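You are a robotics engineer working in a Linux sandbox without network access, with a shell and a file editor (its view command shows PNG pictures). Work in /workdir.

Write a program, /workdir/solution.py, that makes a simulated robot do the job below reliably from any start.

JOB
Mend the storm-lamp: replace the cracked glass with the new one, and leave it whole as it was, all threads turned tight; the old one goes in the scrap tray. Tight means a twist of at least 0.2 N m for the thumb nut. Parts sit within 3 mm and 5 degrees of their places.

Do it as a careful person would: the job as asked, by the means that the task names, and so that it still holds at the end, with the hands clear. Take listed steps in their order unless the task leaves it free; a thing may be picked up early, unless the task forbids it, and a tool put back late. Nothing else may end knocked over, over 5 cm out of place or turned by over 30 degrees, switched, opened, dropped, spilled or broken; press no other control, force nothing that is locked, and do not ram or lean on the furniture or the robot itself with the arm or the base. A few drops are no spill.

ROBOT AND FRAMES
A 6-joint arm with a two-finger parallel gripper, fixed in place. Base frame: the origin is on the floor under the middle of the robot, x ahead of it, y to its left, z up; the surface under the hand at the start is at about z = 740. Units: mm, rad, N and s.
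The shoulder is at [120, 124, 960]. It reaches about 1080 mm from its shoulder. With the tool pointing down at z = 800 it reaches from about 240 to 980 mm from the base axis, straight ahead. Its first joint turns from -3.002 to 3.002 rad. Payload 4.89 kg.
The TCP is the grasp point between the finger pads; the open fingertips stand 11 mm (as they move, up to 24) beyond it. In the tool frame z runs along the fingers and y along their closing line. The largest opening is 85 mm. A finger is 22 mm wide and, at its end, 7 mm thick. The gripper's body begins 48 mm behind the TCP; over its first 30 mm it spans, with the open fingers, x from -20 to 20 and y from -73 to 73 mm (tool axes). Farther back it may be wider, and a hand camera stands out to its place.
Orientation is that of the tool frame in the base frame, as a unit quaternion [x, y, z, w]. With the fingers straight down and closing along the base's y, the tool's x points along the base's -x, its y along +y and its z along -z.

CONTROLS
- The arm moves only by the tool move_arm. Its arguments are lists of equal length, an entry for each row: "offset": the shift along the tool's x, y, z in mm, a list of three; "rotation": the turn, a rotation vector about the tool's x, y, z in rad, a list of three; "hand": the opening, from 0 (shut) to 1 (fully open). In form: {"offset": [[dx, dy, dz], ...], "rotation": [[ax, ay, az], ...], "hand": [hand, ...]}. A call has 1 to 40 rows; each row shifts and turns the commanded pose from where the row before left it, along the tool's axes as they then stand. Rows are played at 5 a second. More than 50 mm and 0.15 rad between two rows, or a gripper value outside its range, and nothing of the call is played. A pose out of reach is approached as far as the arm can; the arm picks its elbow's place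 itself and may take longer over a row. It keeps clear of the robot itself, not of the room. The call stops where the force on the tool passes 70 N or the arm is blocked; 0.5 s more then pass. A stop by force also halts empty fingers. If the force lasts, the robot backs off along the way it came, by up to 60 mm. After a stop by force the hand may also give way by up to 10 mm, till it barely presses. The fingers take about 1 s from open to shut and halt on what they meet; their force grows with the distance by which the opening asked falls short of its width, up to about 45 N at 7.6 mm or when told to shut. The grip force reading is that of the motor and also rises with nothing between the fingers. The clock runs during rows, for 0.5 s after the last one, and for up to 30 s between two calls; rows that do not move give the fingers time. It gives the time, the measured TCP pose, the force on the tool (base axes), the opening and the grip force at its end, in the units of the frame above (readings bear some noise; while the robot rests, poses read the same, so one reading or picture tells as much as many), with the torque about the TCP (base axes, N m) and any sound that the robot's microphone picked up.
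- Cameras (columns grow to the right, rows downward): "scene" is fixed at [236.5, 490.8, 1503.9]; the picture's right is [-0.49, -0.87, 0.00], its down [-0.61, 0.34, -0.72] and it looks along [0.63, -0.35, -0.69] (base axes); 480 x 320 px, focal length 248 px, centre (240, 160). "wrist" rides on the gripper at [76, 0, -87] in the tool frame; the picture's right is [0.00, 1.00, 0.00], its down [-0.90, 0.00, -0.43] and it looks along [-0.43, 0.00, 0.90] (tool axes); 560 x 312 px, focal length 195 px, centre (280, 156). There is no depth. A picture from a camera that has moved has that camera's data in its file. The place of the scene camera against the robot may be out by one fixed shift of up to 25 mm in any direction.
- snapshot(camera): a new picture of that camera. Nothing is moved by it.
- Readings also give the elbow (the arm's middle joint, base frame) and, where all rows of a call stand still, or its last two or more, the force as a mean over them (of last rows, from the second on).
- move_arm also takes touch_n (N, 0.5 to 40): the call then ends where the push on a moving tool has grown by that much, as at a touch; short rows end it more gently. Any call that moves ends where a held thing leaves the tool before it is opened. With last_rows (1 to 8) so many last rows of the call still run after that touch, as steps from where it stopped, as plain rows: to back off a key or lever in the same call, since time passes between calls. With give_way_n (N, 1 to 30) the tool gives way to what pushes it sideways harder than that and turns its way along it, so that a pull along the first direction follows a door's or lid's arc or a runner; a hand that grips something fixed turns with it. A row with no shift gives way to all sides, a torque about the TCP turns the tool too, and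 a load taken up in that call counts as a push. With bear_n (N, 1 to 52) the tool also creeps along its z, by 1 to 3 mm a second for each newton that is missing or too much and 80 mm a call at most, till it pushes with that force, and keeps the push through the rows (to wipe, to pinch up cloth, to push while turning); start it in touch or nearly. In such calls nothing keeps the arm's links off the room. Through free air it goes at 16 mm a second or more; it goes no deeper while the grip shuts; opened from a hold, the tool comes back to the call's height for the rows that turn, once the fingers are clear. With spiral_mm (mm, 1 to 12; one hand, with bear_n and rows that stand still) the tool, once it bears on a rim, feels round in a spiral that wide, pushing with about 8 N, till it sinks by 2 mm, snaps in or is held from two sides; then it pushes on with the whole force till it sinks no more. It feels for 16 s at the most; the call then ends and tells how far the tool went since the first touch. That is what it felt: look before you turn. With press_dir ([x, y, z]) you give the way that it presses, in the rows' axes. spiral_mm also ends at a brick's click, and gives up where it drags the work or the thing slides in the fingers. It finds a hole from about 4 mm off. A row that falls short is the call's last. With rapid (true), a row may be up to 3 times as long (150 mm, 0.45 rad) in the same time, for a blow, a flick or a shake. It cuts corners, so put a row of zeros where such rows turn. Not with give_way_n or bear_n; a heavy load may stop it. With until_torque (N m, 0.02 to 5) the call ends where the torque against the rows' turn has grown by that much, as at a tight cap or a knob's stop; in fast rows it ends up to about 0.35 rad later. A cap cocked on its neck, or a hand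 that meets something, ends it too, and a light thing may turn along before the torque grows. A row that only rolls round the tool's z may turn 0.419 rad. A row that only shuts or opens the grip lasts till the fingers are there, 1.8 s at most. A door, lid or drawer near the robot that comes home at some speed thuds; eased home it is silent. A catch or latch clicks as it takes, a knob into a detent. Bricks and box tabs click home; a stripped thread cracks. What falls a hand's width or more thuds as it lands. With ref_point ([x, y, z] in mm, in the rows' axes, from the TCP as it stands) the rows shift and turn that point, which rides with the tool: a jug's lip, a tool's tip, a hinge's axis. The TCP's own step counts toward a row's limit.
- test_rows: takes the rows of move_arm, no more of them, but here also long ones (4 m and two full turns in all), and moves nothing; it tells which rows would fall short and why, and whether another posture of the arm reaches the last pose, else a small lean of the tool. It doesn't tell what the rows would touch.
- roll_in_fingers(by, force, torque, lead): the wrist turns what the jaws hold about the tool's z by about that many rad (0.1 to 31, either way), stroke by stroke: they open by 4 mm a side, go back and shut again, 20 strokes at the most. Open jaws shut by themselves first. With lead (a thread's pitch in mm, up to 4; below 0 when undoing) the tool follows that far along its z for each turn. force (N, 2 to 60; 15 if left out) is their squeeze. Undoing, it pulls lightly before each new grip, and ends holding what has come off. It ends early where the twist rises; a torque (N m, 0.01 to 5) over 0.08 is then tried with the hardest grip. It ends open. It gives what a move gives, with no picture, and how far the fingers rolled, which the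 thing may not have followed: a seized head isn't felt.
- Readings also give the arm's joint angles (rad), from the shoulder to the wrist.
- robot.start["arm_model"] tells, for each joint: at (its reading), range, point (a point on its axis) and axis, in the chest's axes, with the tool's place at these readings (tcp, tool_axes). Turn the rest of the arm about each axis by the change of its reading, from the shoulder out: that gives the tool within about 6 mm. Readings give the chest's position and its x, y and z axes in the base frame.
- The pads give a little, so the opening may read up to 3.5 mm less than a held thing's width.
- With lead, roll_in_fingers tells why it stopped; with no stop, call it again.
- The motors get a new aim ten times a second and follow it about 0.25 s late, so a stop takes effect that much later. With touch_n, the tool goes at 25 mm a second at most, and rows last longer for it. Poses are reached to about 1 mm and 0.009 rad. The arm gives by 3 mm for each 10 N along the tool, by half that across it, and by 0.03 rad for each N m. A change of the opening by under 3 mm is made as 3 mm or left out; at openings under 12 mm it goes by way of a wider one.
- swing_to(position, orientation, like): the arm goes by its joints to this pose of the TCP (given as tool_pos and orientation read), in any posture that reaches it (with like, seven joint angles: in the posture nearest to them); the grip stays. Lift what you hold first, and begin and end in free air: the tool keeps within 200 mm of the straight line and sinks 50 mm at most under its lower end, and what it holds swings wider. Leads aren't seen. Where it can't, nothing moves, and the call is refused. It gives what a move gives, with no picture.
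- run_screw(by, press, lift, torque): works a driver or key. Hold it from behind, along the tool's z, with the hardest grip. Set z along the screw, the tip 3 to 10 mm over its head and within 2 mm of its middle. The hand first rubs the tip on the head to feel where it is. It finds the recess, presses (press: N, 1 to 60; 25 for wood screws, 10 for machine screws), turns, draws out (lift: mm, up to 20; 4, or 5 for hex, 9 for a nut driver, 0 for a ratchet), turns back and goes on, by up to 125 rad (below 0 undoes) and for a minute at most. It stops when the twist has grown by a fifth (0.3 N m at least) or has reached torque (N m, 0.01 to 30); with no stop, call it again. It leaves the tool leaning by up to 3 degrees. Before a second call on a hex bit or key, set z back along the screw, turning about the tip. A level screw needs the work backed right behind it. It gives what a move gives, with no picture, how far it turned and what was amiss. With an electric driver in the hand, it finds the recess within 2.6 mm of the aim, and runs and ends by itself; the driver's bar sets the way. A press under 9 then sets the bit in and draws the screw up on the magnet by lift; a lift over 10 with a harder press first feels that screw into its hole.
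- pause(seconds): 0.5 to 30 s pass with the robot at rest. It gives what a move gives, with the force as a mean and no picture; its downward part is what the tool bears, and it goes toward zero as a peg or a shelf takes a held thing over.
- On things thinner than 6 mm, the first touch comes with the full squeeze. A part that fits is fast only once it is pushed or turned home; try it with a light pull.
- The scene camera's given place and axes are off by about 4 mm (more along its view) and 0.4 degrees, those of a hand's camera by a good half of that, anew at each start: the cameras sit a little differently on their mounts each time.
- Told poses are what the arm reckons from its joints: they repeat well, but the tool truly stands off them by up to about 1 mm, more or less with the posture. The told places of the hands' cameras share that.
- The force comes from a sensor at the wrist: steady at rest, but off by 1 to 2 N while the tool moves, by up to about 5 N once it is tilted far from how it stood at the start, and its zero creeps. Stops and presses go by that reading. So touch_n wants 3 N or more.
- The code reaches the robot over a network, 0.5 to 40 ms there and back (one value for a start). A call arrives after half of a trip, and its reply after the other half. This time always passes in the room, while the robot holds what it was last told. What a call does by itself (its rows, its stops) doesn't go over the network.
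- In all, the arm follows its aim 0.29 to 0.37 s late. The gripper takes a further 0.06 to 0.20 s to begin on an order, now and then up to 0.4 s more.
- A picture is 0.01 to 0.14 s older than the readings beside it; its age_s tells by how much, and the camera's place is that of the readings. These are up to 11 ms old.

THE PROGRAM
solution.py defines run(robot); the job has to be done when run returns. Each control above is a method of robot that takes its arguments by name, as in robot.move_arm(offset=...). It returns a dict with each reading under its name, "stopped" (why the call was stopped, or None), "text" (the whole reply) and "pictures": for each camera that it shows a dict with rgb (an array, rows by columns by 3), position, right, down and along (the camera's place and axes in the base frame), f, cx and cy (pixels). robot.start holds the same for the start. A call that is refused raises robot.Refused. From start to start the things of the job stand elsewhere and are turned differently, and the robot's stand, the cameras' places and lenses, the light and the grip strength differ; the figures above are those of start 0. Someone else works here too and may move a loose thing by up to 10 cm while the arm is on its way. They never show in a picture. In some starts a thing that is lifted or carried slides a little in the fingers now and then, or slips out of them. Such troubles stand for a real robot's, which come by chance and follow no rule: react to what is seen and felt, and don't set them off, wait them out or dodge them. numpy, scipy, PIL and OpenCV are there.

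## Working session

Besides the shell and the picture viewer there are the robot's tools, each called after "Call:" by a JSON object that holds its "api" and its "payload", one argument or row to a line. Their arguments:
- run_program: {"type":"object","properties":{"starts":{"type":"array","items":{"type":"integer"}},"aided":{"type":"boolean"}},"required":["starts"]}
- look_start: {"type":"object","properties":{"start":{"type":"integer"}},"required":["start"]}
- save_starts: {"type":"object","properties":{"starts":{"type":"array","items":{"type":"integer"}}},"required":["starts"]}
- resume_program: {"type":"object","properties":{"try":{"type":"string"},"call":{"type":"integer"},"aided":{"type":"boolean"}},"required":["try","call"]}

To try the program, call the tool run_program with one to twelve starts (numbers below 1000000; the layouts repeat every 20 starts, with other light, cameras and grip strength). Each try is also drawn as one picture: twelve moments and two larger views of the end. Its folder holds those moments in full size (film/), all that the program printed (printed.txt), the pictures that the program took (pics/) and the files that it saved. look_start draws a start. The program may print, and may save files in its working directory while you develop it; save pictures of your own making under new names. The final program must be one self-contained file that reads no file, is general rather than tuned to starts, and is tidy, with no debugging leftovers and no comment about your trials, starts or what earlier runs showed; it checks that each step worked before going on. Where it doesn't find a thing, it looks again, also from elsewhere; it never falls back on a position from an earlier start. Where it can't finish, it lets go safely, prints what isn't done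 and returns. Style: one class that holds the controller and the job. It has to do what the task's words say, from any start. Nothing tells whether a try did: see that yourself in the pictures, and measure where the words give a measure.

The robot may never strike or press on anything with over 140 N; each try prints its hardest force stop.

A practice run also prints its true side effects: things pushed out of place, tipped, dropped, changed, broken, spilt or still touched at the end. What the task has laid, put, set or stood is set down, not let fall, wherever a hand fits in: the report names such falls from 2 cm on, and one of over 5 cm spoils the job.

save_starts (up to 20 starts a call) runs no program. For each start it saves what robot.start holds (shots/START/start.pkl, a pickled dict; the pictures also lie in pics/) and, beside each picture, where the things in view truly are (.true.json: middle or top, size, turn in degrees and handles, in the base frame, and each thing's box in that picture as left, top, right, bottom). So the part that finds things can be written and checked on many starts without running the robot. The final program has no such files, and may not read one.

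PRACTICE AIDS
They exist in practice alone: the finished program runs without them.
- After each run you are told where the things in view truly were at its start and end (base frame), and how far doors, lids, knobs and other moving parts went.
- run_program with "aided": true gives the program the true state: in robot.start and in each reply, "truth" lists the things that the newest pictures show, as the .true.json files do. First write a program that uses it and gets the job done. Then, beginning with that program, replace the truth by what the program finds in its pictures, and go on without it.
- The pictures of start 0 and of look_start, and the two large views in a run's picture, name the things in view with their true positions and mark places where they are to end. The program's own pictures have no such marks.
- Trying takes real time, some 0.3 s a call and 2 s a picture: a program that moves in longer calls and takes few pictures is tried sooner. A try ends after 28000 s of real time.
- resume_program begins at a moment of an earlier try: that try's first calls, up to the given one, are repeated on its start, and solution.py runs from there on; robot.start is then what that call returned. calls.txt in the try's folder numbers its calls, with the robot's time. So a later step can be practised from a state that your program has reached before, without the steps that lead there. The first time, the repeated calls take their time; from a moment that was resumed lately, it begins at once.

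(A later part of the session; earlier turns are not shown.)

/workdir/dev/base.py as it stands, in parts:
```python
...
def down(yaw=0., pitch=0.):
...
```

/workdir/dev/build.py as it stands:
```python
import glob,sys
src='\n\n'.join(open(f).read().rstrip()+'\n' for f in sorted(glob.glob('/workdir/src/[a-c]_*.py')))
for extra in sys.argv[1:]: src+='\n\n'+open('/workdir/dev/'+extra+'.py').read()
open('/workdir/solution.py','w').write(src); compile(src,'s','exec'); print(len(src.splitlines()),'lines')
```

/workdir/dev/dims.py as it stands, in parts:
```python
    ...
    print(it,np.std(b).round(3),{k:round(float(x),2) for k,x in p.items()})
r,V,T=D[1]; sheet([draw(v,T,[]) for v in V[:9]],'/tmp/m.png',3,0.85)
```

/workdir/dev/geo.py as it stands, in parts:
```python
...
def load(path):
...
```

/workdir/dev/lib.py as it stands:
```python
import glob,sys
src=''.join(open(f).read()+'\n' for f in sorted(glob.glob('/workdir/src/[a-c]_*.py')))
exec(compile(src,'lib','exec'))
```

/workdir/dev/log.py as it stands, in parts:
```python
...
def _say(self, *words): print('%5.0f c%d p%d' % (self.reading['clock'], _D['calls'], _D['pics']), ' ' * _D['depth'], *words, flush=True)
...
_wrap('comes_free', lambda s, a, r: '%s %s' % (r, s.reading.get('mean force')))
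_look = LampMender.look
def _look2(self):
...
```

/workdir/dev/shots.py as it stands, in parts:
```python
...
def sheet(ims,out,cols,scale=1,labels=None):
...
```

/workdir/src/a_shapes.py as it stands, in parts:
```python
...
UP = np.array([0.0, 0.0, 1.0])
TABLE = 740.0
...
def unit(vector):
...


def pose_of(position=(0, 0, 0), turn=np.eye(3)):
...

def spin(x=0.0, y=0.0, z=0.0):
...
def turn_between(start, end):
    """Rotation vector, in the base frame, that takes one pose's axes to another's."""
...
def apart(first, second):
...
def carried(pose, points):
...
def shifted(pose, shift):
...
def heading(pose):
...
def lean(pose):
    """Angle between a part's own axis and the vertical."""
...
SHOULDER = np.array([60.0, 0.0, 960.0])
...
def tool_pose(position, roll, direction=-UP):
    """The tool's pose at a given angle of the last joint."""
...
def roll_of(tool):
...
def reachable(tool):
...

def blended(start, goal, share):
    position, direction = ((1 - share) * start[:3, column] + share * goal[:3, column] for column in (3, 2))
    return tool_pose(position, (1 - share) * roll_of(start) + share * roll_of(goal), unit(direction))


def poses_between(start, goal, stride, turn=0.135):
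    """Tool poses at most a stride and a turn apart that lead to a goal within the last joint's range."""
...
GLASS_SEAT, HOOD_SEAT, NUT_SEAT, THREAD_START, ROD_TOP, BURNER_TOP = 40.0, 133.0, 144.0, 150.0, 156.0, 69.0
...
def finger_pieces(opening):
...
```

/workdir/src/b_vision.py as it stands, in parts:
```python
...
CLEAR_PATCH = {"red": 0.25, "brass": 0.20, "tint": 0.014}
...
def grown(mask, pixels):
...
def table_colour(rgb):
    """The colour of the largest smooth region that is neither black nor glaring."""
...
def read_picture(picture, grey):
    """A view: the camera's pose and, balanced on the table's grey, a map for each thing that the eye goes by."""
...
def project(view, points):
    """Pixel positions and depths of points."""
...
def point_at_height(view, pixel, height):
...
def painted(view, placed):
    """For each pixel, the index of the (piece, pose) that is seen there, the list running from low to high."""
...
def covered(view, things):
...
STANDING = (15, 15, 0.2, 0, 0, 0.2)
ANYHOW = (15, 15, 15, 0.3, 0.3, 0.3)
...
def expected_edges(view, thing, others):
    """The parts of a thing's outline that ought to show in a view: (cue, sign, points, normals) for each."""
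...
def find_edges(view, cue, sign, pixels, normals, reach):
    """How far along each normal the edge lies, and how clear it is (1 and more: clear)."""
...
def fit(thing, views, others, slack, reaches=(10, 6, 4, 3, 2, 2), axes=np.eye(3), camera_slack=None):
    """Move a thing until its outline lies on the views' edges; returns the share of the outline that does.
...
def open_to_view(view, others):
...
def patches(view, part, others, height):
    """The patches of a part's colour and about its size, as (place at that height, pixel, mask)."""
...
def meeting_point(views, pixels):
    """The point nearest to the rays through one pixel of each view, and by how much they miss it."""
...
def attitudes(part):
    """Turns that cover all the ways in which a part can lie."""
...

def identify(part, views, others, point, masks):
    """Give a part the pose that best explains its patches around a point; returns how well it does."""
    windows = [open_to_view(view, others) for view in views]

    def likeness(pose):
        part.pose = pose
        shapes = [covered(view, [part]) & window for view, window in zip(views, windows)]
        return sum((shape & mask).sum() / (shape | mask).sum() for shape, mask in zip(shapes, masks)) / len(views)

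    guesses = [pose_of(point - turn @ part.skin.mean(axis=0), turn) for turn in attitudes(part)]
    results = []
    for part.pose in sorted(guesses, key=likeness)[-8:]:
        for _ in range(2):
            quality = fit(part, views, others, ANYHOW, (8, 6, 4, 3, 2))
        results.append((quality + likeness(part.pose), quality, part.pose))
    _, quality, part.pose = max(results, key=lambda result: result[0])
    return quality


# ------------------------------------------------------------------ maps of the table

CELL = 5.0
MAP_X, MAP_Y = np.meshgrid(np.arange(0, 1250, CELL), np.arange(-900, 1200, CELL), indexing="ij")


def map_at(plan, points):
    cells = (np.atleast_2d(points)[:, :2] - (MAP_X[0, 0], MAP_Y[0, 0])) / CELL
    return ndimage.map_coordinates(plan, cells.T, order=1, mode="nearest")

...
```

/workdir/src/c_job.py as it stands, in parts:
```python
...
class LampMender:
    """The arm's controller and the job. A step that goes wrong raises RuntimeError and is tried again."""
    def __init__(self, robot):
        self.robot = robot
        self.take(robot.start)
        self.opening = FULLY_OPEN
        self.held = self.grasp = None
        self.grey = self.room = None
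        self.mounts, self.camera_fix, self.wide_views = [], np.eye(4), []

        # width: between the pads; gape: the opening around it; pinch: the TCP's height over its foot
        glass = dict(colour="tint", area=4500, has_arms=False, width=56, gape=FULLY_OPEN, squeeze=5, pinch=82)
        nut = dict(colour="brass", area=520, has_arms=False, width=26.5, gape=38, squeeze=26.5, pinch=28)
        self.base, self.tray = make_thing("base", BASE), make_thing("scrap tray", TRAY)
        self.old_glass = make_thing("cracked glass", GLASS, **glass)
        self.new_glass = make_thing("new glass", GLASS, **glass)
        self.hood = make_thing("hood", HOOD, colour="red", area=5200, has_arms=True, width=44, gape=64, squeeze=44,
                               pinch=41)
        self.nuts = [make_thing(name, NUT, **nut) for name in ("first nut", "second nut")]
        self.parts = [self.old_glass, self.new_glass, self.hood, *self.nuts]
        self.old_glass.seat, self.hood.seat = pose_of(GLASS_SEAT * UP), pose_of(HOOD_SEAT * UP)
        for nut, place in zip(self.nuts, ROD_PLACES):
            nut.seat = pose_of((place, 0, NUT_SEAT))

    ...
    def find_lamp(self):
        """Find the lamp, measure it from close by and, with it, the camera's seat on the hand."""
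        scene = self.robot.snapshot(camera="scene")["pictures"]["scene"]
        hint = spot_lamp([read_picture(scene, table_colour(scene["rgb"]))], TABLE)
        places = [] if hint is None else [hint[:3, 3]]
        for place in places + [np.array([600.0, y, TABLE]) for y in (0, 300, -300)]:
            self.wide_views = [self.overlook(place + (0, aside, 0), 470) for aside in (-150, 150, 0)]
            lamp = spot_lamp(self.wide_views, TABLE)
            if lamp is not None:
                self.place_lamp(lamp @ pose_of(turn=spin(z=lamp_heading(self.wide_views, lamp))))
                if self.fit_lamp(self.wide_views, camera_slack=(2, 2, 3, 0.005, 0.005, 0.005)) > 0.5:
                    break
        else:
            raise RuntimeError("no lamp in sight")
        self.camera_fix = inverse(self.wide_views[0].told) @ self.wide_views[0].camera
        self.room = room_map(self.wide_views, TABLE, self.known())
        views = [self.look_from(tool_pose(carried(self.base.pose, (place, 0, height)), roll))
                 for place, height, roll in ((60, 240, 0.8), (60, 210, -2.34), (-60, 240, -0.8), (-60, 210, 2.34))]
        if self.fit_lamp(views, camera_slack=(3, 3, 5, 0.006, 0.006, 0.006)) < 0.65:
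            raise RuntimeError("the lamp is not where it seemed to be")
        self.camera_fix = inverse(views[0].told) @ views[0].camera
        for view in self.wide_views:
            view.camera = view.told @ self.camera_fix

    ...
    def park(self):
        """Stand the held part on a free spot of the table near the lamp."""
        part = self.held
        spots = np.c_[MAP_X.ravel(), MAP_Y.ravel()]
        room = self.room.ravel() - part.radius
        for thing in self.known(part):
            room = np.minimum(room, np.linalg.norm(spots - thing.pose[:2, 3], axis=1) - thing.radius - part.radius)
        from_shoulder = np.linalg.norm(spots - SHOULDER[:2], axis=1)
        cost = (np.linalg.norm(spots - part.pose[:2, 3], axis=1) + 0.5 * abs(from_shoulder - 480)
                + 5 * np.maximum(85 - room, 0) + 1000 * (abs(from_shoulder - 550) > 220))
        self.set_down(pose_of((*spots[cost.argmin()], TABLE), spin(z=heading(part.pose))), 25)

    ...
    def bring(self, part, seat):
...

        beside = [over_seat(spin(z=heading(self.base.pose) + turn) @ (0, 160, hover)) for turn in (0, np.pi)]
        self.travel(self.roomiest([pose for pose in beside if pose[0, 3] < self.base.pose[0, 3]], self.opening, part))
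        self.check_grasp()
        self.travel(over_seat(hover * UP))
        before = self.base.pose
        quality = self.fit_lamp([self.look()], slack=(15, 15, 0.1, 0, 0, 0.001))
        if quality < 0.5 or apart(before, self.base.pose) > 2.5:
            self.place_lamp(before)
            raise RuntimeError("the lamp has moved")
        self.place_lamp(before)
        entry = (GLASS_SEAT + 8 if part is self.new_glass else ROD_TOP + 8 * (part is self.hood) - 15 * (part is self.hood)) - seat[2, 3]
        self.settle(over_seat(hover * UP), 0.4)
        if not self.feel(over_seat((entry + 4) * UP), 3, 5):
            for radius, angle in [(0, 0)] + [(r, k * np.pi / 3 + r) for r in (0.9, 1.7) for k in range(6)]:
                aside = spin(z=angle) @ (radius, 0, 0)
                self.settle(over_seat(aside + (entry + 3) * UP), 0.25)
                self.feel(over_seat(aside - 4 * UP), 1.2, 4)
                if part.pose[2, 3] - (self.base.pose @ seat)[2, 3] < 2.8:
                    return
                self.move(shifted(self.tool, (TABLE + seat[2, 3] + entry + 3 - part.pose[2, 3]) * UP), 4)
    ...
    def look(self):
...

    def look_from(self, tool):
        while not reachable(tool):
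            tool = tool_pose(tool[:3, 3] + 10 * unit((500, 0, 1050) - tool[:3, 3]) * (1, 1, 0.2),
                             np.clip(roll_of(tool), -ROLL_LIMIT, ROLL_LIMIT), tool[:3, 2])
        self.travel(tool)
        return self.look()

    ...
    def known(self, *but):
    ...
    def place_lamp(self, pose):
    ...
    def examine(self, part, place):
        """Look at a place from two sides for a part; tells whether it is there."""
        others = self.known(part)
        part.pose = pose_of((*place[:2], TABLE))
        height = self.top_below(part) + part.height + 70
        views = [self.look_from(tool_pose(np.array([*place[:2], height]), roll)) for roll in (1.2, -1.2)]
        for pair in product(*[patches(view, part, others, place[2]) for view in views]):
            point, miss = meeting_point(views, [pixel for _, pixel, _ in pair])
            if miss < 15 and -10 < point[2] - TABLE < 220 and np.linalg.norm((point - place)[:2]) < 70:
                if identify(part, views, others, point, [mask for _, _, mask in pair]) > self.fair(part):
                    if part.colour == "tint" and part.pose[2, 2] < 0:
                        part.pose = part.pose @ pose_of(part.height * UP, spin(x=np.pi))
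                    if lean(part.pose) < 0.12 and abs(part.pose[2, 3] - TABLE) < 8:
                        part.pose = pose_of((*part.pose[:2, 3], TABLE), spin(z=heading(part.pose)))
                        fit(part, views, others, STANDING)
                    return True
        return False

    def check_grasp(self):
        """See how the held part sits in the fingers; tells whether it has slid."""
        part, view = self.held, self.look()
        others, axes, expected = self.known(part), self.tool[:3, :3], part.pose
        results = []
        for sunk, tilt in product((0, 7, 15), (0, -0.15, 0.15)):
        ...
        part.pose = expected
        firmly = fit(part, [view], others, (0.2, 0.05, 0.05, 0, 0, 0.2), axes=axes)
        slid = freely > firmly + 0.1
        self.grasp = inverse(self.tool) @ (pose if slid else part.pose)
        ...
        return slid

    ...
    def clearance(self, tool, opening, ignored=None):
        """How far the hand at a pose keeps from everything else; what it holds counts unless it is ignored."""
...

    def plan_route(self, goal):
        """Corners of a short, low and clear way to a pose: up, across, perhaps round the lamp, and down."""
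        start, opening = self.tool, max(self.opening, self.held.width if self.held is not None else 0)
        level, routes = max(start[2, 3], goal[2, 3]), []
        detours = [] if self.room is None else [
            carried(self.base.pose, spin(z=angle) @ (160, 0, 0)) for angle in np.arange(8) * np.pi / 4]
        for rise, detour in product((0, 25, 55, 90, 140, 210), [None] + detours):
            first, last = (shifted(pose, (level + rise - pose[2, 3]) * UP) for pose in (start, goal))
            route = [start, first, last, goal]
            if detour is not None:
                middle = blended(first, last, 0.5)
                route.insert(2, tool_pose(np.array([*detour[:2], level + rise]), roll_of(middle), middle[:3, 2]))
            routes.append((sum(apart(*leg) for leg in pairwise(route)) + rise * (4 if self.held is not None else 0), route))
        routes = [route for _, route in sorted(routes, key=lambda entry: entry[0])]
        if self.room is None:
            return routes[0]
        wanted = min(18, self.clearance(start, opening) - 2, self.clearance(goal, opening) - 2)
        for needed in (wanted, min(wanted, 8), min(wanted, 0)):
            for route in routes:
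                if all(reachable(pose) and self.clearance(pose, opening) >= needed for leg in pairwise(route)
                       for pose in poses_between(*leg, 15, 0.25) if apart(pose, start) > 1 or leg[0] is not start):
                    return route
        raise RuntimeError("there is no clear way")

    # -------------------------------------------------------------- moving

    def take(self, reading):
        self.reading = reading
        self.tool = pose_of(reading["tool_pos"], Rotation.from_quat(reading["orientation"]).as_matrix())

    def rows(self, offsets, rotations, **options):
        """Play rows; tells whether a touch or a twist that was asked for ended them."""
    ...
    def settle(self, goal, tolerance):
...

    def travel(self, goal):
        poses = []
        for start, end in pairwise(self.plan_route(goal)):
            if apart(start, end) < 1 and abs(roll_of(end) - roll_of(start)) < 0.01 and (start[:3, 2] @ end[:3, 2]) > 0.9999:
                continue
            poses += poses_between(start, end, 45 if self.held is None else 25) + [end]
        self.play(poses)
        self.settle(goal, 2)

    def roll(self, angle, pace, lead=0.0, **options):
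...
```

Call:
{"api": "run_program", "payload": {
  "starts": [1,4],
  "aided": true
}}

```text
start 1: the program ran to its end; ended at 84 s after 48 calls; force stops 0; side effects: none; picture: runs/011_start1/film.png
truly, at the start (base frame, mm): new glass middle [537.0, 177.0, 790.0], turned 23.0 degrees; storm-lamp hood middle [600.0, 360.0, 899.0], turned -90.0 degrees; thumb nut middle [600.0, 420.0, 893.0], turned -90.0 degrees; thumb nut middle [600.0, 300.0, 893.0], turned -90.0 degrees; cracked glass middle [600.0, 360.0, 830.0], turned -90.0 degrees; scrap tray top [552.0, 677.0, 744.0], turned -62.0 degrees; leaflet middle [839.0, 71.0, 873.0], turned -97.0 degrees
truly, at the end (base frame, mm): new glass middle [537.0, 177.0, 790.0], turned 23.0 degrees; storm-lamp hood middle [600.0, 360.0, 899.0], turned -90.0 degrees; thumb nut middle [600.0, 420.0, 893.0], turned -90.0 degrees; thumb nut middle [600.0, 300.0, 893.0], turned -90.0 degrees; cracked glass middle [600.0, 360.0, 830.0], turned -90.0 degrees; scrap tray top [552.0, 677.0, 744.0], turned -62.0 degrees; storm-lamp base middle [600.0, 360.0, 818.0], turned -90.0 degrees
    0 c0 p0  > find_lamp
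    7 c7 p4   fit_lamp n3 (600.0 361.7 740.0 h89.9 l0.0) err[0.  1.7 0. ] y-90.0 t0 [0.96, 0.96]
   27 c15 p8   fit_lamp n4 (600.3 360.2 740.0 h90.1 l0.0) err[0.3 0.2 0. ] y-90.0 t0 [0.92, 0.91]
   27 c15 p8  > find_rest
   32 c17 p9   find_tray (555.0 680.0 740.0 h120.3 l0.0) err[3. 3. 0.] y-62.0 t0 
   32 c17 p9   > search new glass
   45 c23 p12    examine new glass False at [535.7 167.7 790. ] (538.2 176.0 765.0 h-4.8 l1.1) err[ 0.3 -0.6 25. ] y23.0 t0 [0.25, 0.28, 0.3, 0.31, 0.3, 0.3, 0.24, 0.24, 0.26, 0.28]
Setback (find the tray and the new glass): the new glass is nowhere in sight.
   66 c36 p18  > recover
   70 c38 p18  > find_rest
Setback (find the tray and the new glass): there is no clear way.
   70 c38 p18  > recover
   !! [('out of reach, approached as far as the arm can', 'row 1 (row 1: joint 3 at its end (1 is at the shoulder); short by 4.0 mm and 0.0 rad)')] 72.6
   73 c40 p18  > find_rest
Setback (find the tray and the new glass): there is no clear way.
   73 c40 p18  > recover
   !! [('out of reach, approached as far as the arm can', 'row 1 (row 1: joint 3 at its end (1 is at the shoulder); short by 6.0 mm and 0.0 rad)')] 75.5
   76 c42 p18  > find_rest
Setback (find the tray and the new glass): there is no clear way.
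   76 c42 p18  > recover
   !! [('out of reach, approached as far as the arm can', 'row 1 (row 1: joint 3 at its end (1 is at the shoulder); short by 6.0 mm and 0.0 rad)')] 78.4
   78 c44 p18  > find_rest
Setback (find the tray and the new glass): there is no clear way.
   78 c44 p18  > recover
   !! [('out of reach, approached as far as the arm can', 'row 1 (row 1: joint 3 at its end (1 is at the shoulder); short by 6.0 mm and 0.0 rad)')] 81.3
   81 c46 p18  > find_rest
Setback (find the tray and the new glass): there is no clear way.
   81 c46 p18  > recover
   !! [('out of reach, approached as far as the arm can', 'row 1 (row 1: joint 3 at its end (1 is at the shoulder); short by 6.0 mm and 0.0 rad)')] 84.3
Not done: find the tray and the new glass; take off the first nut; take off the second nut; take off the hood; put the cracked glass in the scrap tray; fit the new glass; fit the hood; screw the first nut tight; screw the second nut tight; check the lamp.
   84 c48 p18  end cpu 5 fix (-0.7 0.6 2.0 h-0.2 l0.2)

start 4: the program ran to its end; ended at 417 s after 238 calls; force stops 0; side effects: none; picture: runs/011_start4/film.png
truly, at the start (base frame, mm): new glass middle [592.0, 100.0, 790.0], turned 125.0 degrees; storm-lamp hood middle [650.0, 260.0, 899.0], turned -90.0 degrees; thumb nut middle [650.0, 320.0, 893.0], turned -90.0 degrees; thumb nut middle [650.0, 200.0, 893.0], turned -90.0 degrees; cracked glass middle [650.0, 260.0, 830.0], turned -90.0 degrees; scrap tray top [736.0, 554.0, 744.0], turned -59.0 degrees; storm-lamp base middle [650.0, 260.0, 818.0], turned -90.0 degrees
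truly, at the end (base frame, mm): new glass middle [592.0, 100.0, 790.0], turned 125.0 degrees; thumb nut middle [481.0, 298.0, 749.0], turned -29.0 degrees; thumb nut middle [495.0, 180.0, 749.0], turned -56.0 degrees; cracked glass middle [735.0, 555.0, 794.0], turned -105.0 degrees; scrap tray top [736.0, 554.0, 744.0], turned -59.0 degrees; scrap tray middle [736.0, 554.0, 755.0], turned -59.0 degrees; storm-lamp base middle [650.0, 261.0, 818.0], turned -90.0 degrees
] 
  354 c203 p30   locate hood True (530.7 -75.1 740.0 h112.5 l0.0) err[ 0.7 -0.1  0.5] y-68.0 t0 [0.99]
  354 c203 p30  > scrap
  361 c207 p31   find_tray (735.0 555.0 740.0 h120.3 l0.0) err[-1.  1.  0.] y-59.0 t0 
  370 c211 p33   fit_lamp n2 (649.4 261.2 740.0 h90.0 l0.0) err[-0.6  0.2  0. ] y-90.0 t0 [0.9, 0.91]
  372 c213 p34   fit_lamp n1 (649.5 260.7 740.1 h90.0 l0.0) err[-0.5 -0.3  0.1] y-90.0 t0 [0.91, 0.92]
  372 c213 p34   locate cracked glass True (649.4 261.2 780.0 h90.0 l0.0) err[-0.6  0.2  0. ] y-90.0 t0 [0.91, 0.92]
  377 c215 p34   feel False (649.2 261.0 861.9 h-89.7 l179.6) F[-0.6, 0.3, 0.2] 
  378 c217 p35   fit_lamp n1 (649.7 261.1 740.1 h90.0 l0.0) err[-0.3  0.1  0.1] y-90.0 t0 [0.77, 0.76]
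  378 c217 p35   locate cracked glass True (649.4 261.2 780.0 h90.0 l0.0) err[-0.6  0.2  0. ] y-90.0 t0 [0.77, 0.76]
  380 c218 p35   grip cracked glass o54.3 g17.2 F[-0.9, 0.5, 0.4] 
  388 c222 p36   check_grasp False (0.4 -0.0 -82.1 h1.3 l0.2) err[0.2 0.5 0.5] y-105.0 t0 [0.66, 0.42, 0.46, 0.37, 0.3, 0.33, 0.33, 0.29, 0.31, 0.62]
  392 c223 p36   feel False (735.3 554.9 750.2 h76.5 l0.1) F[-0.1, 0.0, -0.7] 
  394 c224 p36   feel True (735.1 555.4 744.0 h76.5 l0.1) F[-0.7, -0.3, 0.7] 
Setback (put the cracked glass in the scrap tray): there is no clear way.
  397 c226 p36  > recover
  400 c228 p36  > scrap
  400 c228 p36   > search cracked glass
Setback (put the cracked glass in the scrap tray): there is no clear way.
  400 c228 p36  > recover
  404 c230 p36  > scrap
  404 c230 p36   > search cracked glass
Setback (put the cracked glass in the scrap tray): there is no clear way.
  404 c230 p36  > recover
  407 c232 p36  > scrap
  407 c232 p36   > search cracked glass
Setback (put the cracked glass in the scrap tray): there is no clear way.
  407 c232 p36  > recover
  410 c234 p36  > scrap
  410 c234 p36   > search cracked glass
Setback (put the cracked glass in the scrap tray): there is no clear way.
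  410 c234 p36  > recover
  414 c236 p36  > scrap
  414 c236 p36   > search cracked glass
Setback (put the cracked glass in the scrap tray): there is no clear way.
  414 c236 p36  > recover
   !! [('out of reach, approached as far as the arm can', 'row 2 (row 2: joint 3 at its end (1 is at the shoulder); short by 8.0 mm and 0.0 rad)')] 416.5
Not done: put the cracked glass in the scrap tray; fit the new glass; fit the hood; screw the first nut tight; screw the second nut tight; check the lamp.
  416 c238 p36  end cpu 9 fix (-0.5 -2.5 -0.8 h0.1 l0.2)
```

```bash
cd /workdir && grep -v "Setback\|recover" runs/011_start4/printed.txt | cut -c1-190 | head -90; ls runs/011_start4/pics | head -5; ls runs/011_start1/pics | tail -3
```

```text
    0 c0 p0  > find_lamp
    8 c7 p4   fit_lamp n3 (653.2 261.0 740.0 h90.1 l0.0) err[ 3.2  1.  -0. ] y-90.0 t0 [0.97, 0.97]
   27 c15 p8   fit_lamp n4 (649.9 260.2 740.0 h90.1 l0.0) err[-0.1  0.2  0. ] y-90.0 t0 [0.93, 0.93]
   27 c15 p8  > find_rest
   33 c17 p9   find_tray (735.0 555.0 740.0 h120.3 l0.0) err[-1.  1.  0.] y-59.0 t0 
   33 c17 p9   > search new glass
   45 c23 p12    examine new glass True at [589.8  89.7 790. ] (591.8 100.0 739.9 h-175.3 l0.0) err[-0.2  0.  -0.1] y125.0 t0 [0.18, 0.22, 0.23, 0.23, 0.22, 0.24, 0.77, 0.28, 0.77, 0.77]
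   45 c23 p12  > take_off first nut
   56 c27 p14   fit_lamp n2 (649.9 260.3 740.0 h90.2 l0.0) err[-0.1  0.3  0. ] y-90.0 t0 [0.91, 0.91]
   60 c30 p15   fit_lamp n1 (649.9 260.2 740.1 h90.2 l0.0) err[-0.1  0.2  0.1] y-90.0 t0 [0.89, 0.92]
   60 c30 p15   locate first nut True (650.0 200.3 884.0 h90.2 l0.0) err[0.  0.3 0. ] y-90.0 t0 [0.89, 0.92]
   62 c31 p15   feel False (650.0 200.6 911.3 h90.2 l179.7) F[-0.1, -0.4, 0.5] 
   67 c37 p16   fit_lamp n1 (650.1 260.3 740.2 h90.2 l0.0) err[0.1 0.3 0.2] y-90.0 t0 [1.0, 0.99]
   67 c37 p16   locate first nut True (650.0 200.3 884.0 h90.2 l0.0) err[0.  0.3 0. ] y-90.0 t0 [1.0, 0.99]
   74 c42 p16   grip first nut o26.7 g44.6 F[-0.3, -1.0, 0.4] 
   77 c43 p16   turn_nut first nut False by -5.70 z144.91 roll -2.85 T-0.05 F[-0.4, -0.3, -0.1] 
   88 c51 p16   grip first nut o26.7 g44.8 F[0.1, -0.6, -0.1] 
   93 c52 p16   turn_nut first nut False by -5.70 z145.81 roll -2.85 T-0.01 F[0.0, -0.2, -3.9] 
  106 c60 p16   grip first nut o26.7 g45.2 F[0.5, -3.0, 0.6] 
  109 c61 p16   turn_nut first nut False by -5.70 z146.72 roll -2.85 T-0.03 F[-0.6, -0.7, -3.1] 
  115 c64 p16   grip first nut o26.7 g44.6 F[0.2, -1.0, -0.2] 
  120 c65 p16   turn_nut first nut False by -5.70 z147.63 roll -2.85 T0.0 F[0.2, -0.3, -3.3] 
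  132 c73 p16   grip first nut o26.7 g44.6 F[0.8, -2.0, 0.2] 
  136 c74 p16   turn_nut first nut False by -5.70 z148.53 roll -2.85 T-0.02 F[-0.2, -0.7, -2.9] 
  143 c78 p16   grip first nut o26.4 g45.0 F[0.2, -0.7, -0.2] 
  147 c79 p16   turn_nut first nut False by -5.70 z149.44 roll -2.85 T-0.03 F[-0.1, -0.4, -0.1] 
  155 c84 p16   grip first nut o26.1 g44.5 F[0.1, -1.1, 0.0] 
  158 c85 p16   turn_nut first nut False by -5.70 z150.00 roll -2.85 T-0.01 F[0.0, -0.8, -0.2] 
  162 c87 p16   comes_free True [-0.3, -0.45, -0.72] 
  169 c91 p17   check_grasp False (0.0 -0.2 -28.0 h-112.2 l0.3) err[ 0.6 -0.3  0.1] y-55.0 t0 [0.89, 0.89, 0.92, 0.89, 0.89, 0.89, 0.15, 0.87, 0.15, 0.95]
  171 c92 p17   feel False (495.3 179.3 745.2 h-32.7 l0.1) F[-0.4, -0.2, -0.5] 
  173 c93 p17   feel True (495.4 179.7 739.6 h-32.7 l0.1) F[-0.1, -0.1, 0.7] 
  175 c96 p18   locate first nut True (495.3 179.8 740.0 h-32.8 l0.0) err[ 0.3 -0.2 -0. ] y-56.0 t0 [0.98]
  175 c96 p18  > take_off second nut
  187 c101 p20   fit_lamp n2 (650.3 260.4 739.9 h90.2 l0.0) err[ 0.3  0.4 -0.1] y-90.0 t0 [0.9, 0.92]
  191 c104 p21   fit_lamp n1 (650.2 260.2 739.9 h90.2 l0.0) err[ 0.2  0.2 -0.1] y-90.0 t0 [0.91, 0.9]
  191 c104 p21   locate second nut True (650.1 320.4 883.9 h90.2 l0.0) err[ 0.1  0.4 -0.1] y-90.0 t0 [0.91, 0.9]
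  193 c105 p21   feel False (650.2 320.3 912.2 h90.3 l179.7) F[-0.2, -0.2, 0.5] 
  193 c106 p22   fit_lamp n1 (650.2 260.3 739.9 h90.2 l0.0) err[ 0.2  0.3 -0.1] y-90.0 t0 [0.84, 0.84]
  193 c106 p22   locate second nut True (650.1 320.4 883.9 h90.2 l0.0) err[ 0.1  0.4 -0.1] y-90.0 t0 [0.84, 0.84]
  201 c113 p22   grip second nut o26.7 g45.2 F[0.5, -1.8, 0.9] 
  205 c114 p22   turn_nut second nut False by -5.70 z144.91 roll -2.85 T-0.04 F[3.0, -0.2, -2.6] 
  217 c122 p22   grip second nut o26.7 g45.4 F[-0.3, -1.3, -0.3] 
  220 c123 p22   turn_nut second nut False by -5.70 z145.81 roll -2.84 T-0.03 F[-0.8, 0.5, -0.1] 
  228 c127 p22   grip second nut o26.4 g45.0 F[-0.4, 0.7, 0.4] 
  232 c128 p22   turn_nut second nut False by -5.70 z146.72 roll -2.85 T0.01 F[-0.6, -0.7, -3.2] 
  244 c135 p22   grip second nut o26.1 g45.2 F[0.2, -0.8, 0.0] 
  247 c136 p22   turn_nut second nut False by -5.70 z147.63 roll -2.85 T-0.04 F[-0.4, 2.8, -0.1] 
  259 c144 p22   grip second nut o26.4 g44.3 F[-1.3, 2.1, 0.2] 
  262 c145 p22   turn_nut second nut False by -5.70 z148.53 roll -2.85 T-0.03 F[-3.1, 1.7, -2.0] 
  272 c151 p22   grip second nut o26.4 g44.5 F[-0.6, 2.9, 0.3] 
  276 c152 p22   turn_nut second nut False by -5.70 z149.44 roll -2.85 T-0.03 F[-0.2, 3.5, -0.4] 
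  287 c160 p22   grip second nut o26.7 g44.8 F[-2.1, 2.0, 0.4] 
  291 c161 p22   turn_nut second nut False by -5.70 z150.00 roll -2.86 T0.0 F[-3.0, -0.3, -0.7] 
  295 c163 p22   comes_free True [-2.88, 0.51, -1.42] 
  301 c167 p23   check_grasp True (1.4 0.3 -30.9 h-126.2 l0.3) err[-1.2  2.  -2. ] y-32.0 t1 [0.9, 0.87, 0.79, 0.9, 0.9, 0.9, 0.07, 0.78, 0.22, 0.69]
  304 c169 p23   feel False (480.4 299.7 745.9 h-10.8 l0.3) F[-0.4, -0.2, -0.4] 
  306 c170 p23   feel True (480.3 299.7 737.6 h-10.8 l0.3) F[-0.3, 0.3, 0.5] 
  309 c173 p24   locate second nut True (481.6 298.9 740.0 h-12.8 l0.0) err[ 0.6  0.9 -0. ] y-29.0 t0 [0.93]
  309 c173 p24  > take_off hood
  319 c178 p26   fit_lamp n2 (649.7 261.1 739.8 h90.4 l0.0) err[-0.3  0.1 -0.2] y-90.0 t0 [0.85, 0.84]
  323 c181 p27   fit_lamp n1 (649.2 262.1 739.8 h90.4 l0.0) err[-0.8  1.1 -0.2] y-90.0 t0 [0.96, 0.95]
  323 c181 p27   locate hood True (649.7 261.1 872.8 h90.4 l0.0) err[ 0.7  0.1 -0.7] y-90.0 t0 [0.96, 0.95]
  332 c187 p27   feel False (649.8 260.9 913.1 h90.8 l179.7) F[-0.5, -0.2, 0.3] 
  337 c193 p28   fit_lamp n1 (649.4 262.2 739.8 h90.4 l0.0) err[-0.6  1.2 -0.2] y-90.0 t0 [0.84, 0.86]
  337 c193 p28   locate hood True (649.7 261.1 872.8 h90.4 l0.0) err[ 0.7  0.1 -0.7] y-90.0 t0 [0.84, 0.86]
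  339 c194 p28   grip hood o43.5 g43.3 F[-0.8, -0.6, -0.2] 
  347 c198 p29   check_grasp False (-0.2 0.1 -40.8 h179.7 l0.3) err[ 0.1  0.  -0.2] y-68.0 t0 [1.0, 1.0, 1.0, 1.0, 1.0, 1.0, 1.0, 1.0, 1.0, 0.99]
  349 c199 p29   feel False (530.2 -75.0 746.6 h112.3 l0.3) F[-0.2, -0.3, -0.3] 
  351 c200 p29   feel True (530.3 -75.2 739.9 h112.3 l0.3) F[-0.5, -0.1, -0.5] 
  354 c203 p30   locate hood True (530.7 -75.1 740.0 h112.5 l0.0) err[ 0.7 -0.1  0.5] y-68.0 t0 [0.99]
  354 c203 p30  > scrap
  361 c207 p31   find_tray (735.0 555.0 740.0 h120.3 l0.0) err[-1.  1.  0.] y-59.0 t0 
  370 c211 p33   fit_lamp n2 (649.4 261.2 740.0 h90.0 l0.0) err[-0.6  0.2  0. ] y-90.0 t0 [0.9, 0.91]
  372 c213 p34   fit_lamp n1 (649.5 260.7 740.1 h90.0 l0.0) err[-0.5 -0.3  0.1] y-90.0 t0 [0.91, 0.92]
  372 c213 p34   locate cracked glass True (649.4 261.2 780.0 h90.0 l0.0) err[-0.6  0.2  0. ] y-90.0 t0 [0.91, 0.92]
  377 c215 p34   feel False (649.2 261.0 861.9 h-89.7 l179.6) F[-0.6, 0.3, 0.2] 
  378 c217 p35   fit_lamp n1 (649.7 261.1 740.1 h90.0 l0.0) err[-0.3  0.1  0.1] y-90.0 t0 [0.77, 0.76]
  378 c217 p35   locate cracked glass True (649.4 261.2 780.0 h90.0 l0.0) err[-0.6  0.2  0. ] y-90.0 t0 [0.77, 0.76]
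  380 c218 p35   grip cracked glass o54.3 g17.2 F[-0.9, 0.5, 0.4] 
  388 c222 p36   check_grasp False (0.4 -0.0 -82.1 h1.3 l0.2) err[0.2 0.5 0.5] y-105.0 t0 [0.66, 0.42, 0.46, 0.37, 0.3, 0.33, 0.33, 0.29, 0.31, 0.62]
  392 c223 p36   feel False (735.3 554.9 750.2 h76.5 l0.1) F[-0.1, 0.0, -0.7] 
  394 c224 p36   feel True (735.1 555.4 744.0 h76.5 l0.1) F[-0.7, -0.3, 0.7] 
  400 c228 p36  > scrap
  400 c228 p36   > search cracked glass
  404 c230 p36  > scrap
  404 c230 p36   > search cracked glass
  407 c232 p36  > scrap
  407 c232 p36   > search cracked glass
  410 c234 p36  > scrap
000_scene.json
000_scene.png
000_wrist.json
000_wrist.png
001_scene.json
043_wrist.png
045_wrist.json
045_wrist.png
```

View /workdir/runs/011_start4/film.png

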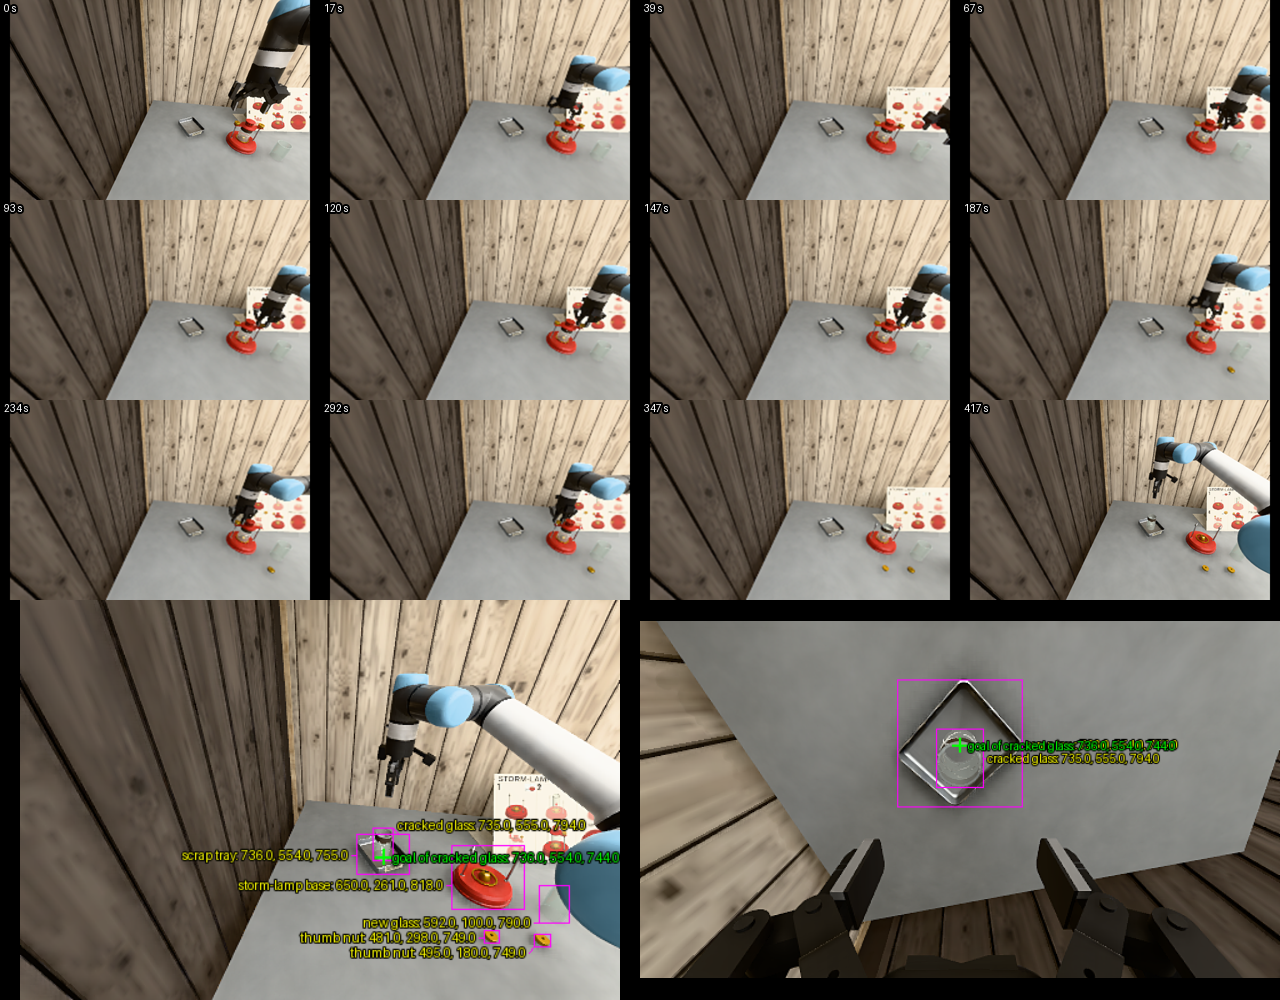

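```bash
cd /workdir && cat > dev/rv.py <<'EOF'
import sys,cv2,time,json,glob,pickle,os; sys.path.insert(0,'/workdir/dev')
from shots import sheet
from lib import *
from PIL import Image
np.set_printoptions(precision=2,suppress=True,linewidth=170)
def picture(f):
    j=json.load(open(f[:-4]+'.json')); j=j.get('camera',j) if isinstance(j.get('camera'),dict) else j
    p={k:(np.array(v) if isinstance(v,list) else v) for k,v in j.items()}; p['rgb']=np.array(Image.open(f).convert('RGB')); return p
class Run:
    """picture n as numbered by the log's p counter"""
    def __init__(s,name):
        s.dir=glob.glob('/workdir/runs/'+name)[0]; s.log={e[1]:e for e in pickle.load(open(s.dir+'/log.pkl','rb'))}
        s.files=[f for f in sorted(glob.glob(s.dir+'/pics/*.png'),key=lambda f:int(os.path.basename(f).split('_')[0])) if not os.path.basename(f).startswith('000')]
        s.grey=table_colour(picture(s.files[min(s.log)-1])['rgb'])
    def view(s,n):
        _,_,opening,tool,fix,things,truth=s.log[n]; p=picture(s.files[n-1]); v=read_picture(p,s.grey); v.camera=v.told@fix; v.rgb=p['rgb']; v.tool=tool; v.truth=truth
        v.hand=grown(painted(v,[(f,tool) for f in finger_pieces(opening)])>=0,2); return v
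    def mender(s,n):
        m=LampMender(SimpleNamespace(start=pickle.load(open('/workdir/shots/0/start.pkl','rb')))); m.tool=s.log[n][3]
        for t in [m.base,m.tray]+m.parts: t.pose,t.seat=s.log[n][5].get(t.name,(None,None))
        return m
def draw(v,t,others,k=3,pad=15,crop=True):
    im=cv2.resize(v.rgb,None,fx=k,fy=k,interpolation=cv2.INTER_CUBIC); al=[]
    for cue,sign,pts,n in expected_edges(v,t,others):
        px=project(v,carried(t.pose,pts))[0]; m,c=find_edges(v,cue,sign,px,n,2); al.append(px)
        for p,nn,mm,cc in zip(px,n,m,c):
            ok=cc>0.6 and abs(mm)<1
            cv2.circle(im,tuple(((p+.5)*k*16-8).astype(int)),12,(0,255,0) if ok else (0,0,255),-1,cv2.LINE_AA,4)
    if crop and al:
        al=np.vstack(al); a=np.maximum((al.min(0)-pad)*k,0).astype(int); b=((al.max(0)+pad)*k).astype(int); im=im[a[1]:b[1],a[0]:b[0]]
    return im
def gray(a,lo,hi): return np.dstack([(np.clip((a-lo)/(hi-lo),0,1)*255).astype(np.uint8)]*3)
def P(pose): return '(%.1f %.1f %.1f h%.1f l%.1f)' % (*pose[:3, 3], np.degrees(heading(pose)), np.degrees(lean(pose)))
EOF
cat runs/011_start1/pics/045_wrist.json; python - <<'EOF'
import sys; sys.path.insert(0,'/workdir/dev')
from rv import *
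ims=[]
for name in ('011_start1','011_start4'):
  r=Run(name)
  for n in (11,12):
    v=r.view(n); m=r.mender(n); g=m.new_glass
    ps=patches(v,g,m.known(g),790); print([(p[0],p[2].sum()) for p in ps])
    mk=sum(p[2] for p in ps)
    ims+=[v.rgb,gray(v.cues['tint'],-.02,.07),gray(mk*1.0,0,1)]
sheet(ims,'/tmp/m.png',3,0.8)
EOF
```

```text
{"position": [595.3, 481.2, 1206.8], "right": [0.1492, 0.9881, -0.0373], "down": [0.9721, -0.1396, 0.1883], "along": [0.1808, -0.0644, -0.9814], "f": 195.1, "cx": 280.0, "cy": 156.0, "age_s": 0.031}[(array([545.27, 167.05, 790.  ]), np.int64(2890))]
[(array([540.83, 188.04, 790.  ]), np.int64(3122))]
[(array([597.39,  88.49, 790.  ]), np.int64(2723))]
[(array([596.79, 110.25, 790.  ]), np.int64(2886))]
```

View /tmp/m.png

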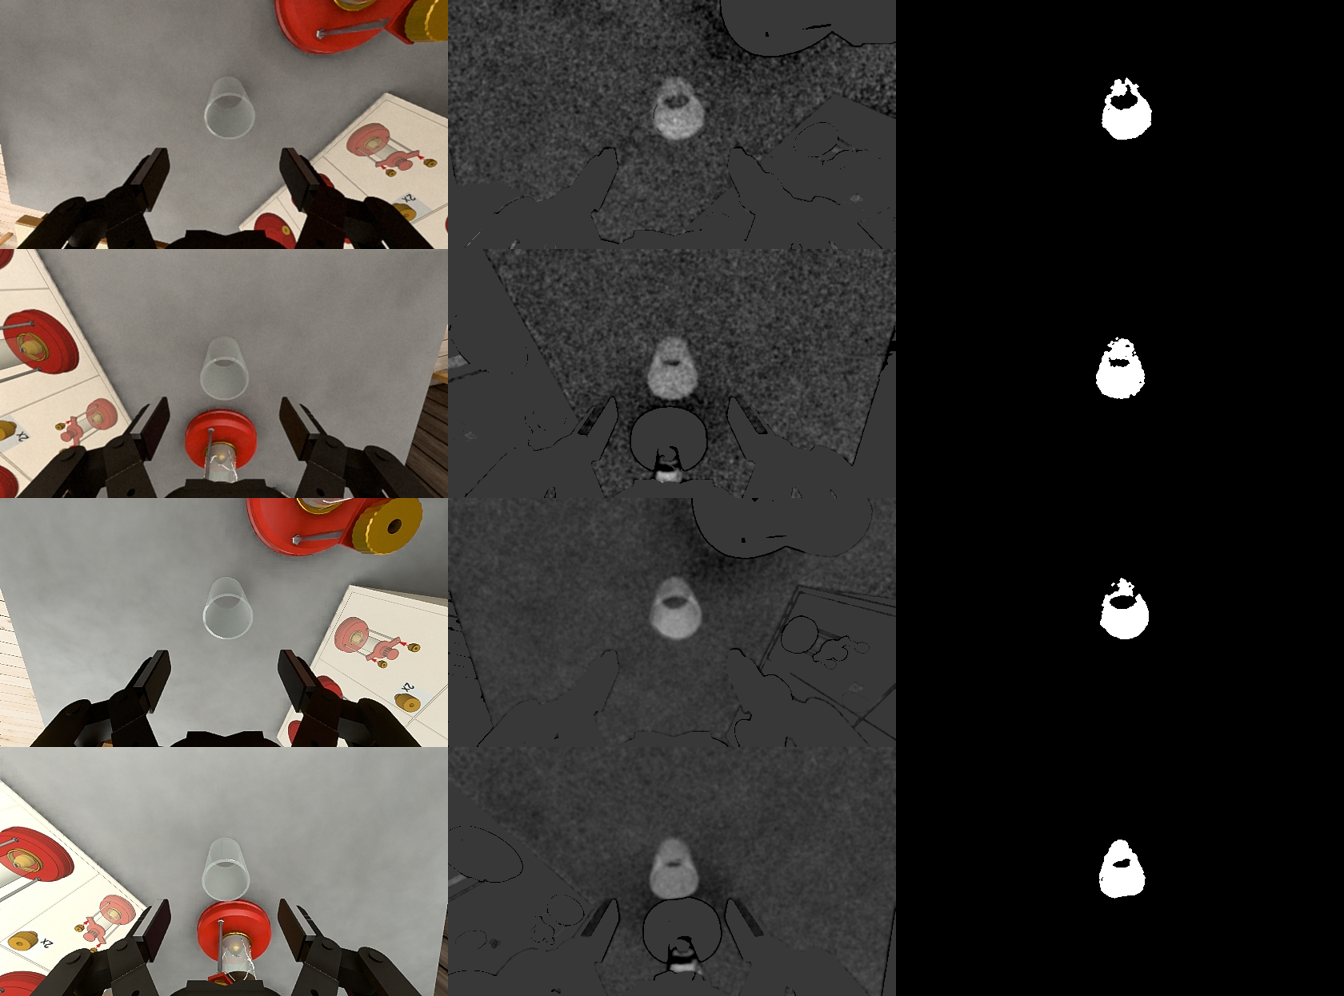

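```bash
cd /workdir && cat > dev/ed.py <<'EOF'
"""ed(file, old, new) and fn(file, name, text): replace a top-level function or a method."""
import re
def ed(f,old,new,n=1):
    p='/workdir/'+f; s=open(p).read(); assert s.count(old)>=1,('missing',old[:60]); assert n==0 or s.count(old)==n,('count',s.count(old),old[:60]); open(p,'w').write(s.replace(old,new))
def fn(f,name,text):
    p='/workdir/'+f; L=open(p).read().split('\n')
    i=[k for k,l in enumerate(L) if re.match(r'\s{0,4}def %s\('%name,l)]; assert len(i)==1,(name,i); i=i[0]
    ind=len(L[i])-len(L[i].lstrip()); j=i+1
    while j<len(L) and (not L[j].strip() or len(L[j])-len(L[j].lstrip())>ind): j+=1
    while not L[j-1].strip(): j-=1
    while L[i-1].strip().startswith('@'): i-=1
    if text: L[i:j]=text.strip('\n').split('\n')
    else:
        while j<len(L) and not L[j].strip(): j+=1
        L[i:j]=[]
    open(p,'w').write('\n'.join(L))
A,B,C='src/a_shapes.py','src/b_vision.py','src/c_job.py'
EOF
python - <<'EOF'
import sys; sys.path.insert(0,'/workdir/dev')
from ed import *
fn(B,'identify','''
def identify(part, views, others, point, masks):
    """Give a part the pose that best explains its patches around a point; returns how well it does."""
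    windows = [open_to_view(view, others) for view in views]

    def shapes(pose):
        part.pose = pose
        return [covered(view, [part]) & window for view, window in zip(views, windows)]

    def likeness(pose):
        return np.mean([np.count_nonzero(shape & mask) / np.count_nonzero(shape | mask)
                        for shape, mask in zip(shapes(pose), masks)])

    def centred(pose):
        return shifted(pose, point - meeting_point(views, [centroid(shape) for shape in shapes(pose)])[0])

    def fitted(pose, slack, bonus):
        part.pose = pose
        for _ in range(2):
            quality = fit(part, views, others, slack, (8, 6, 4, 3, 2))
        return quality + likeness(part.pose) + bonus, quality, part.pose

    guesses = sorted((pose_of(point - turn @ part.skin.mean(axis=0), turn) for turn in attitudes(part)), key=likeness)
    standing = max((pose_of((*point[:2], TABLE), spin(z=twist)) for twist in np.arange(0, np.pi, 0.2)), key=likeness)
    results = [fitted(pose, ANYHOW, 0) for pose in sorted(map(centred, guesses[-40:]), key=likeness)[-6:]]
    _, quality, part.pose = max(results + [fitted(standing, STANDING, 0.12)], key=lambda result: result[0])
    return quality
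''')
fn(B,'patches','''
def centroid(mask):
    rows, columns = np.nonzero(mask)
    return np.array([columns.sum(), rows.sum()]) / max(len(rows), 1)


def patches(view, part, others, height):
    """The patches of a part's colour and about its size, as (place at that height, pixel, mask)."""
    coloured = (view.cues[part.colour] > CLEAR_PATCH[part.colour]) & open_to_view(view, others)
    coloured = ndimage.binary_opening(coloured)
    labels, count = ndimage.label(grown(coloured, 3))
    found = []
    for index in np.argsort(-np.bincount(labels.ravel())[1:])[:25] + 1:
        mask = ndimage.binary_fill_holes(coloured & (labels == index))
        place = point_at_height(view, centroid(mask), height)
        area = mask.sum() * (project(view, place)[1] / view.focal) ** 2
        if 0.15 < area / part.area < 4:
            found.append((place, centroid(mask), mask))
    return found
''')
ed(B,'labels, count = ndimage.label(grown(coloured, 3))','labels = ndimage.label(grown(coloured, 3))[0]')
ed(A,'''def blended(''','''def within_reach(tool):
    """The same pose, drawn towards the middle of the arm's range as far as it has to be."""
    roll, outward = np.clip(roll_of(tool), -2.9, 2.9), unit((tool[:3, 3] - SHOULDER) * (1, 1, 0))
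    middle = SHOULDER + 450 * outward + 90 * UP
    while not reachable(tool) and np.linalg.norm(middle - tool[:3, 3]) > 30:
        tool = tool_pose(tool[:3, 3] + 10 * unit(middle - tool[:3, 3]) * (1, 1, 0.2), roll, tool[:3, 2])
    return tool


def blended(''')
fn(C,'look_from','''
    def look_from(self, tool):
        self.travel(within_reach(tool))
        return self.look()
''')
fn(C,'plan_route','''
    def plan_route(self, goal):
        """Corners of a short, low and clear way to a pose: up, across, perhaps round the lamp, and down."""
        start, level = self.tool, max(self.tool[2, 3], goal[2, 3])

        def raised(pose, rise):
            return within_reach(shifted(pose, (level + rise - pose[2, 3]) * UP))

        if self.room is None:
            return [start, raised(start, 0), raised(goal, 0), goal]
        routes = [[start, goal]]
        for rise in (0, 25, 55, 90, 140, 210):
            first, last = raised(start, rise), raised(goal, rise)
            middle = blended(first, last, 0.5)
            routes.append([start, first, last, goal])
            for angle in np.arange(8) * np.pi / 4:
                place = carried(self.base.pose, spin(z=angle) @ (160, 0, middle[2, 3] - TABLE))
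                routes.append([start, first, tool_pose(place, roll_of(middle), middle[:3, 2]), last, goal])
        climbing = 0 if self.held is None else 4
        routes.sort(key=lambda route: sum(apart(*leg) for leg in pairwise(route))
                    + climbing * max(pose[2, 3] for pose in route))
        opening = self.reading["opening"]
        wanted = min(20, self.clearance(start, opening) - 2, self.clearance(goal, opening) - 2)
        for needed in (wanted, min(wanted, 10), min(wanted, 3)):
            for route in routes:
                if all(map(reachable, route[1:])) and all(
                        self.clearance(pose, opening) >= needed and (reachable(pose) or apart(pose, start) < 60)
                        for leg in pairwise(route) for pose in poses_between(*leg, 15, 0.25)):
                    return route
        raise RuntimeError("there is no clear way")
''')
fn(C,'travel','''
    def travel(self, goal):
        poses = []
        for start, end in pairwise(self.plan_route(goal)):
            if apart(start, end) > 1 or np.linalg.norm(turn_between(start, end)) > 0.01:
                poses += poses_between(start, end, 45 if self.held is None else 25) + [end]
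        self.play(poses)
        self.settle(goal, 2)
''')
ed(C,'firmly = fit(part, [view], others, (0.2, 0.05, 0.05, 0, 0, 0.2), axes=axes)','firmly = fit(part, [view], others, (2, 0.1, 0, 0, 0, 0.2), (4, 3, 2, 2), axes)')
ed(C,'slid = freely > firmly + 0.1','slid = freely > firmly + 0.15')
ed(C,'5 * np.maximum(85 - room, 0)','5 * np.maximum(60 - room, 0)')
ed(C,'''                    if lean(part.pose) < 0.12 and abs(part.pose[2, 3] - TABLE) < 8:
                        part.pose = pose_of((*part.pose[:2, 3], TABLE), spin(z=heading(part.pose)))
                        fit(part, views, others, STANDING)
''','')
ed(C,'''        entry = (GLASS_SEAT + 8 if part is self.new_glass else ROD_TOP + 8 * (part is self.hood) - 15 * (part is self.hood)) - seat[2, 3]
''','''        entry = part.entry
''')
ed(C,'squeeze=5, pinch=82)','squeeze=56, pinch=82,\n                     entry=8)')
ed(C,'squeeze=26.5, pinch=28)','squeeze=26.5, pinch=28, entry=6)')
ed(C,'pinch=41)','pinch=41, entry=16)')
ed(C,'''        self.place_lamp(before)
        entry''','''        self.place_lamp(before)
        entry''')
ed('dev/log.py',"_look = LampMender.look","""_play = LampMender.play
def _settle(self, goal, tol, inner=LampMender.settle):
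    seq = []
    def note(): seq.append('%s/%d' % (self.tool[:3, 3] - goal[:3, 3], 1000 * np.linalg.norm(turn_between(self.tool, goal))))
    def play(*a, **k):
        r = _play(self, *a, **k); note(); return r
    note(); self.play = play
    try: inner(self, goal, tol)
    finally: del self.play
    if tol < 1 and len(seq) > 2: _say(self, 'settle', tol, *seq)
LampMender.settle = _settle
_look = LampMender.look""")
EOF
python - <<'EOF'
import sys; sys.path.insert(0,'/workdir/dev')
from rv import *
for name in ('011_start1','011_start4'):
    r=Run(name); V=[r.view(n) for n in (11,12)]; m=r.mender(11); g=m.new_glass; t=time.time()
    pair=[patches(v,g,m.known(g),790)[0] for v in V]
    pt,miss=meeting_point(V,[p[1] for p in pair]); print(pt,miss,identify(g,V,m.known(g),pt,[p[2] for p in pair]),P(g.pose),time.time()-t)
EOF
python dev/build.py log
```

```text
[538.41 176.51 817.79] 0.9601452953927608 0.7725903614457831 (537.6 177.2 739.8 h70.6 l0.0) 0.7978887557983398
[592.59  97.19 819.88] 1.6951029095187018 0.7713841368584758 (591.8 100.0 739.8 h134.9 l0.0) 0.7797138690948486
1322 lines
```

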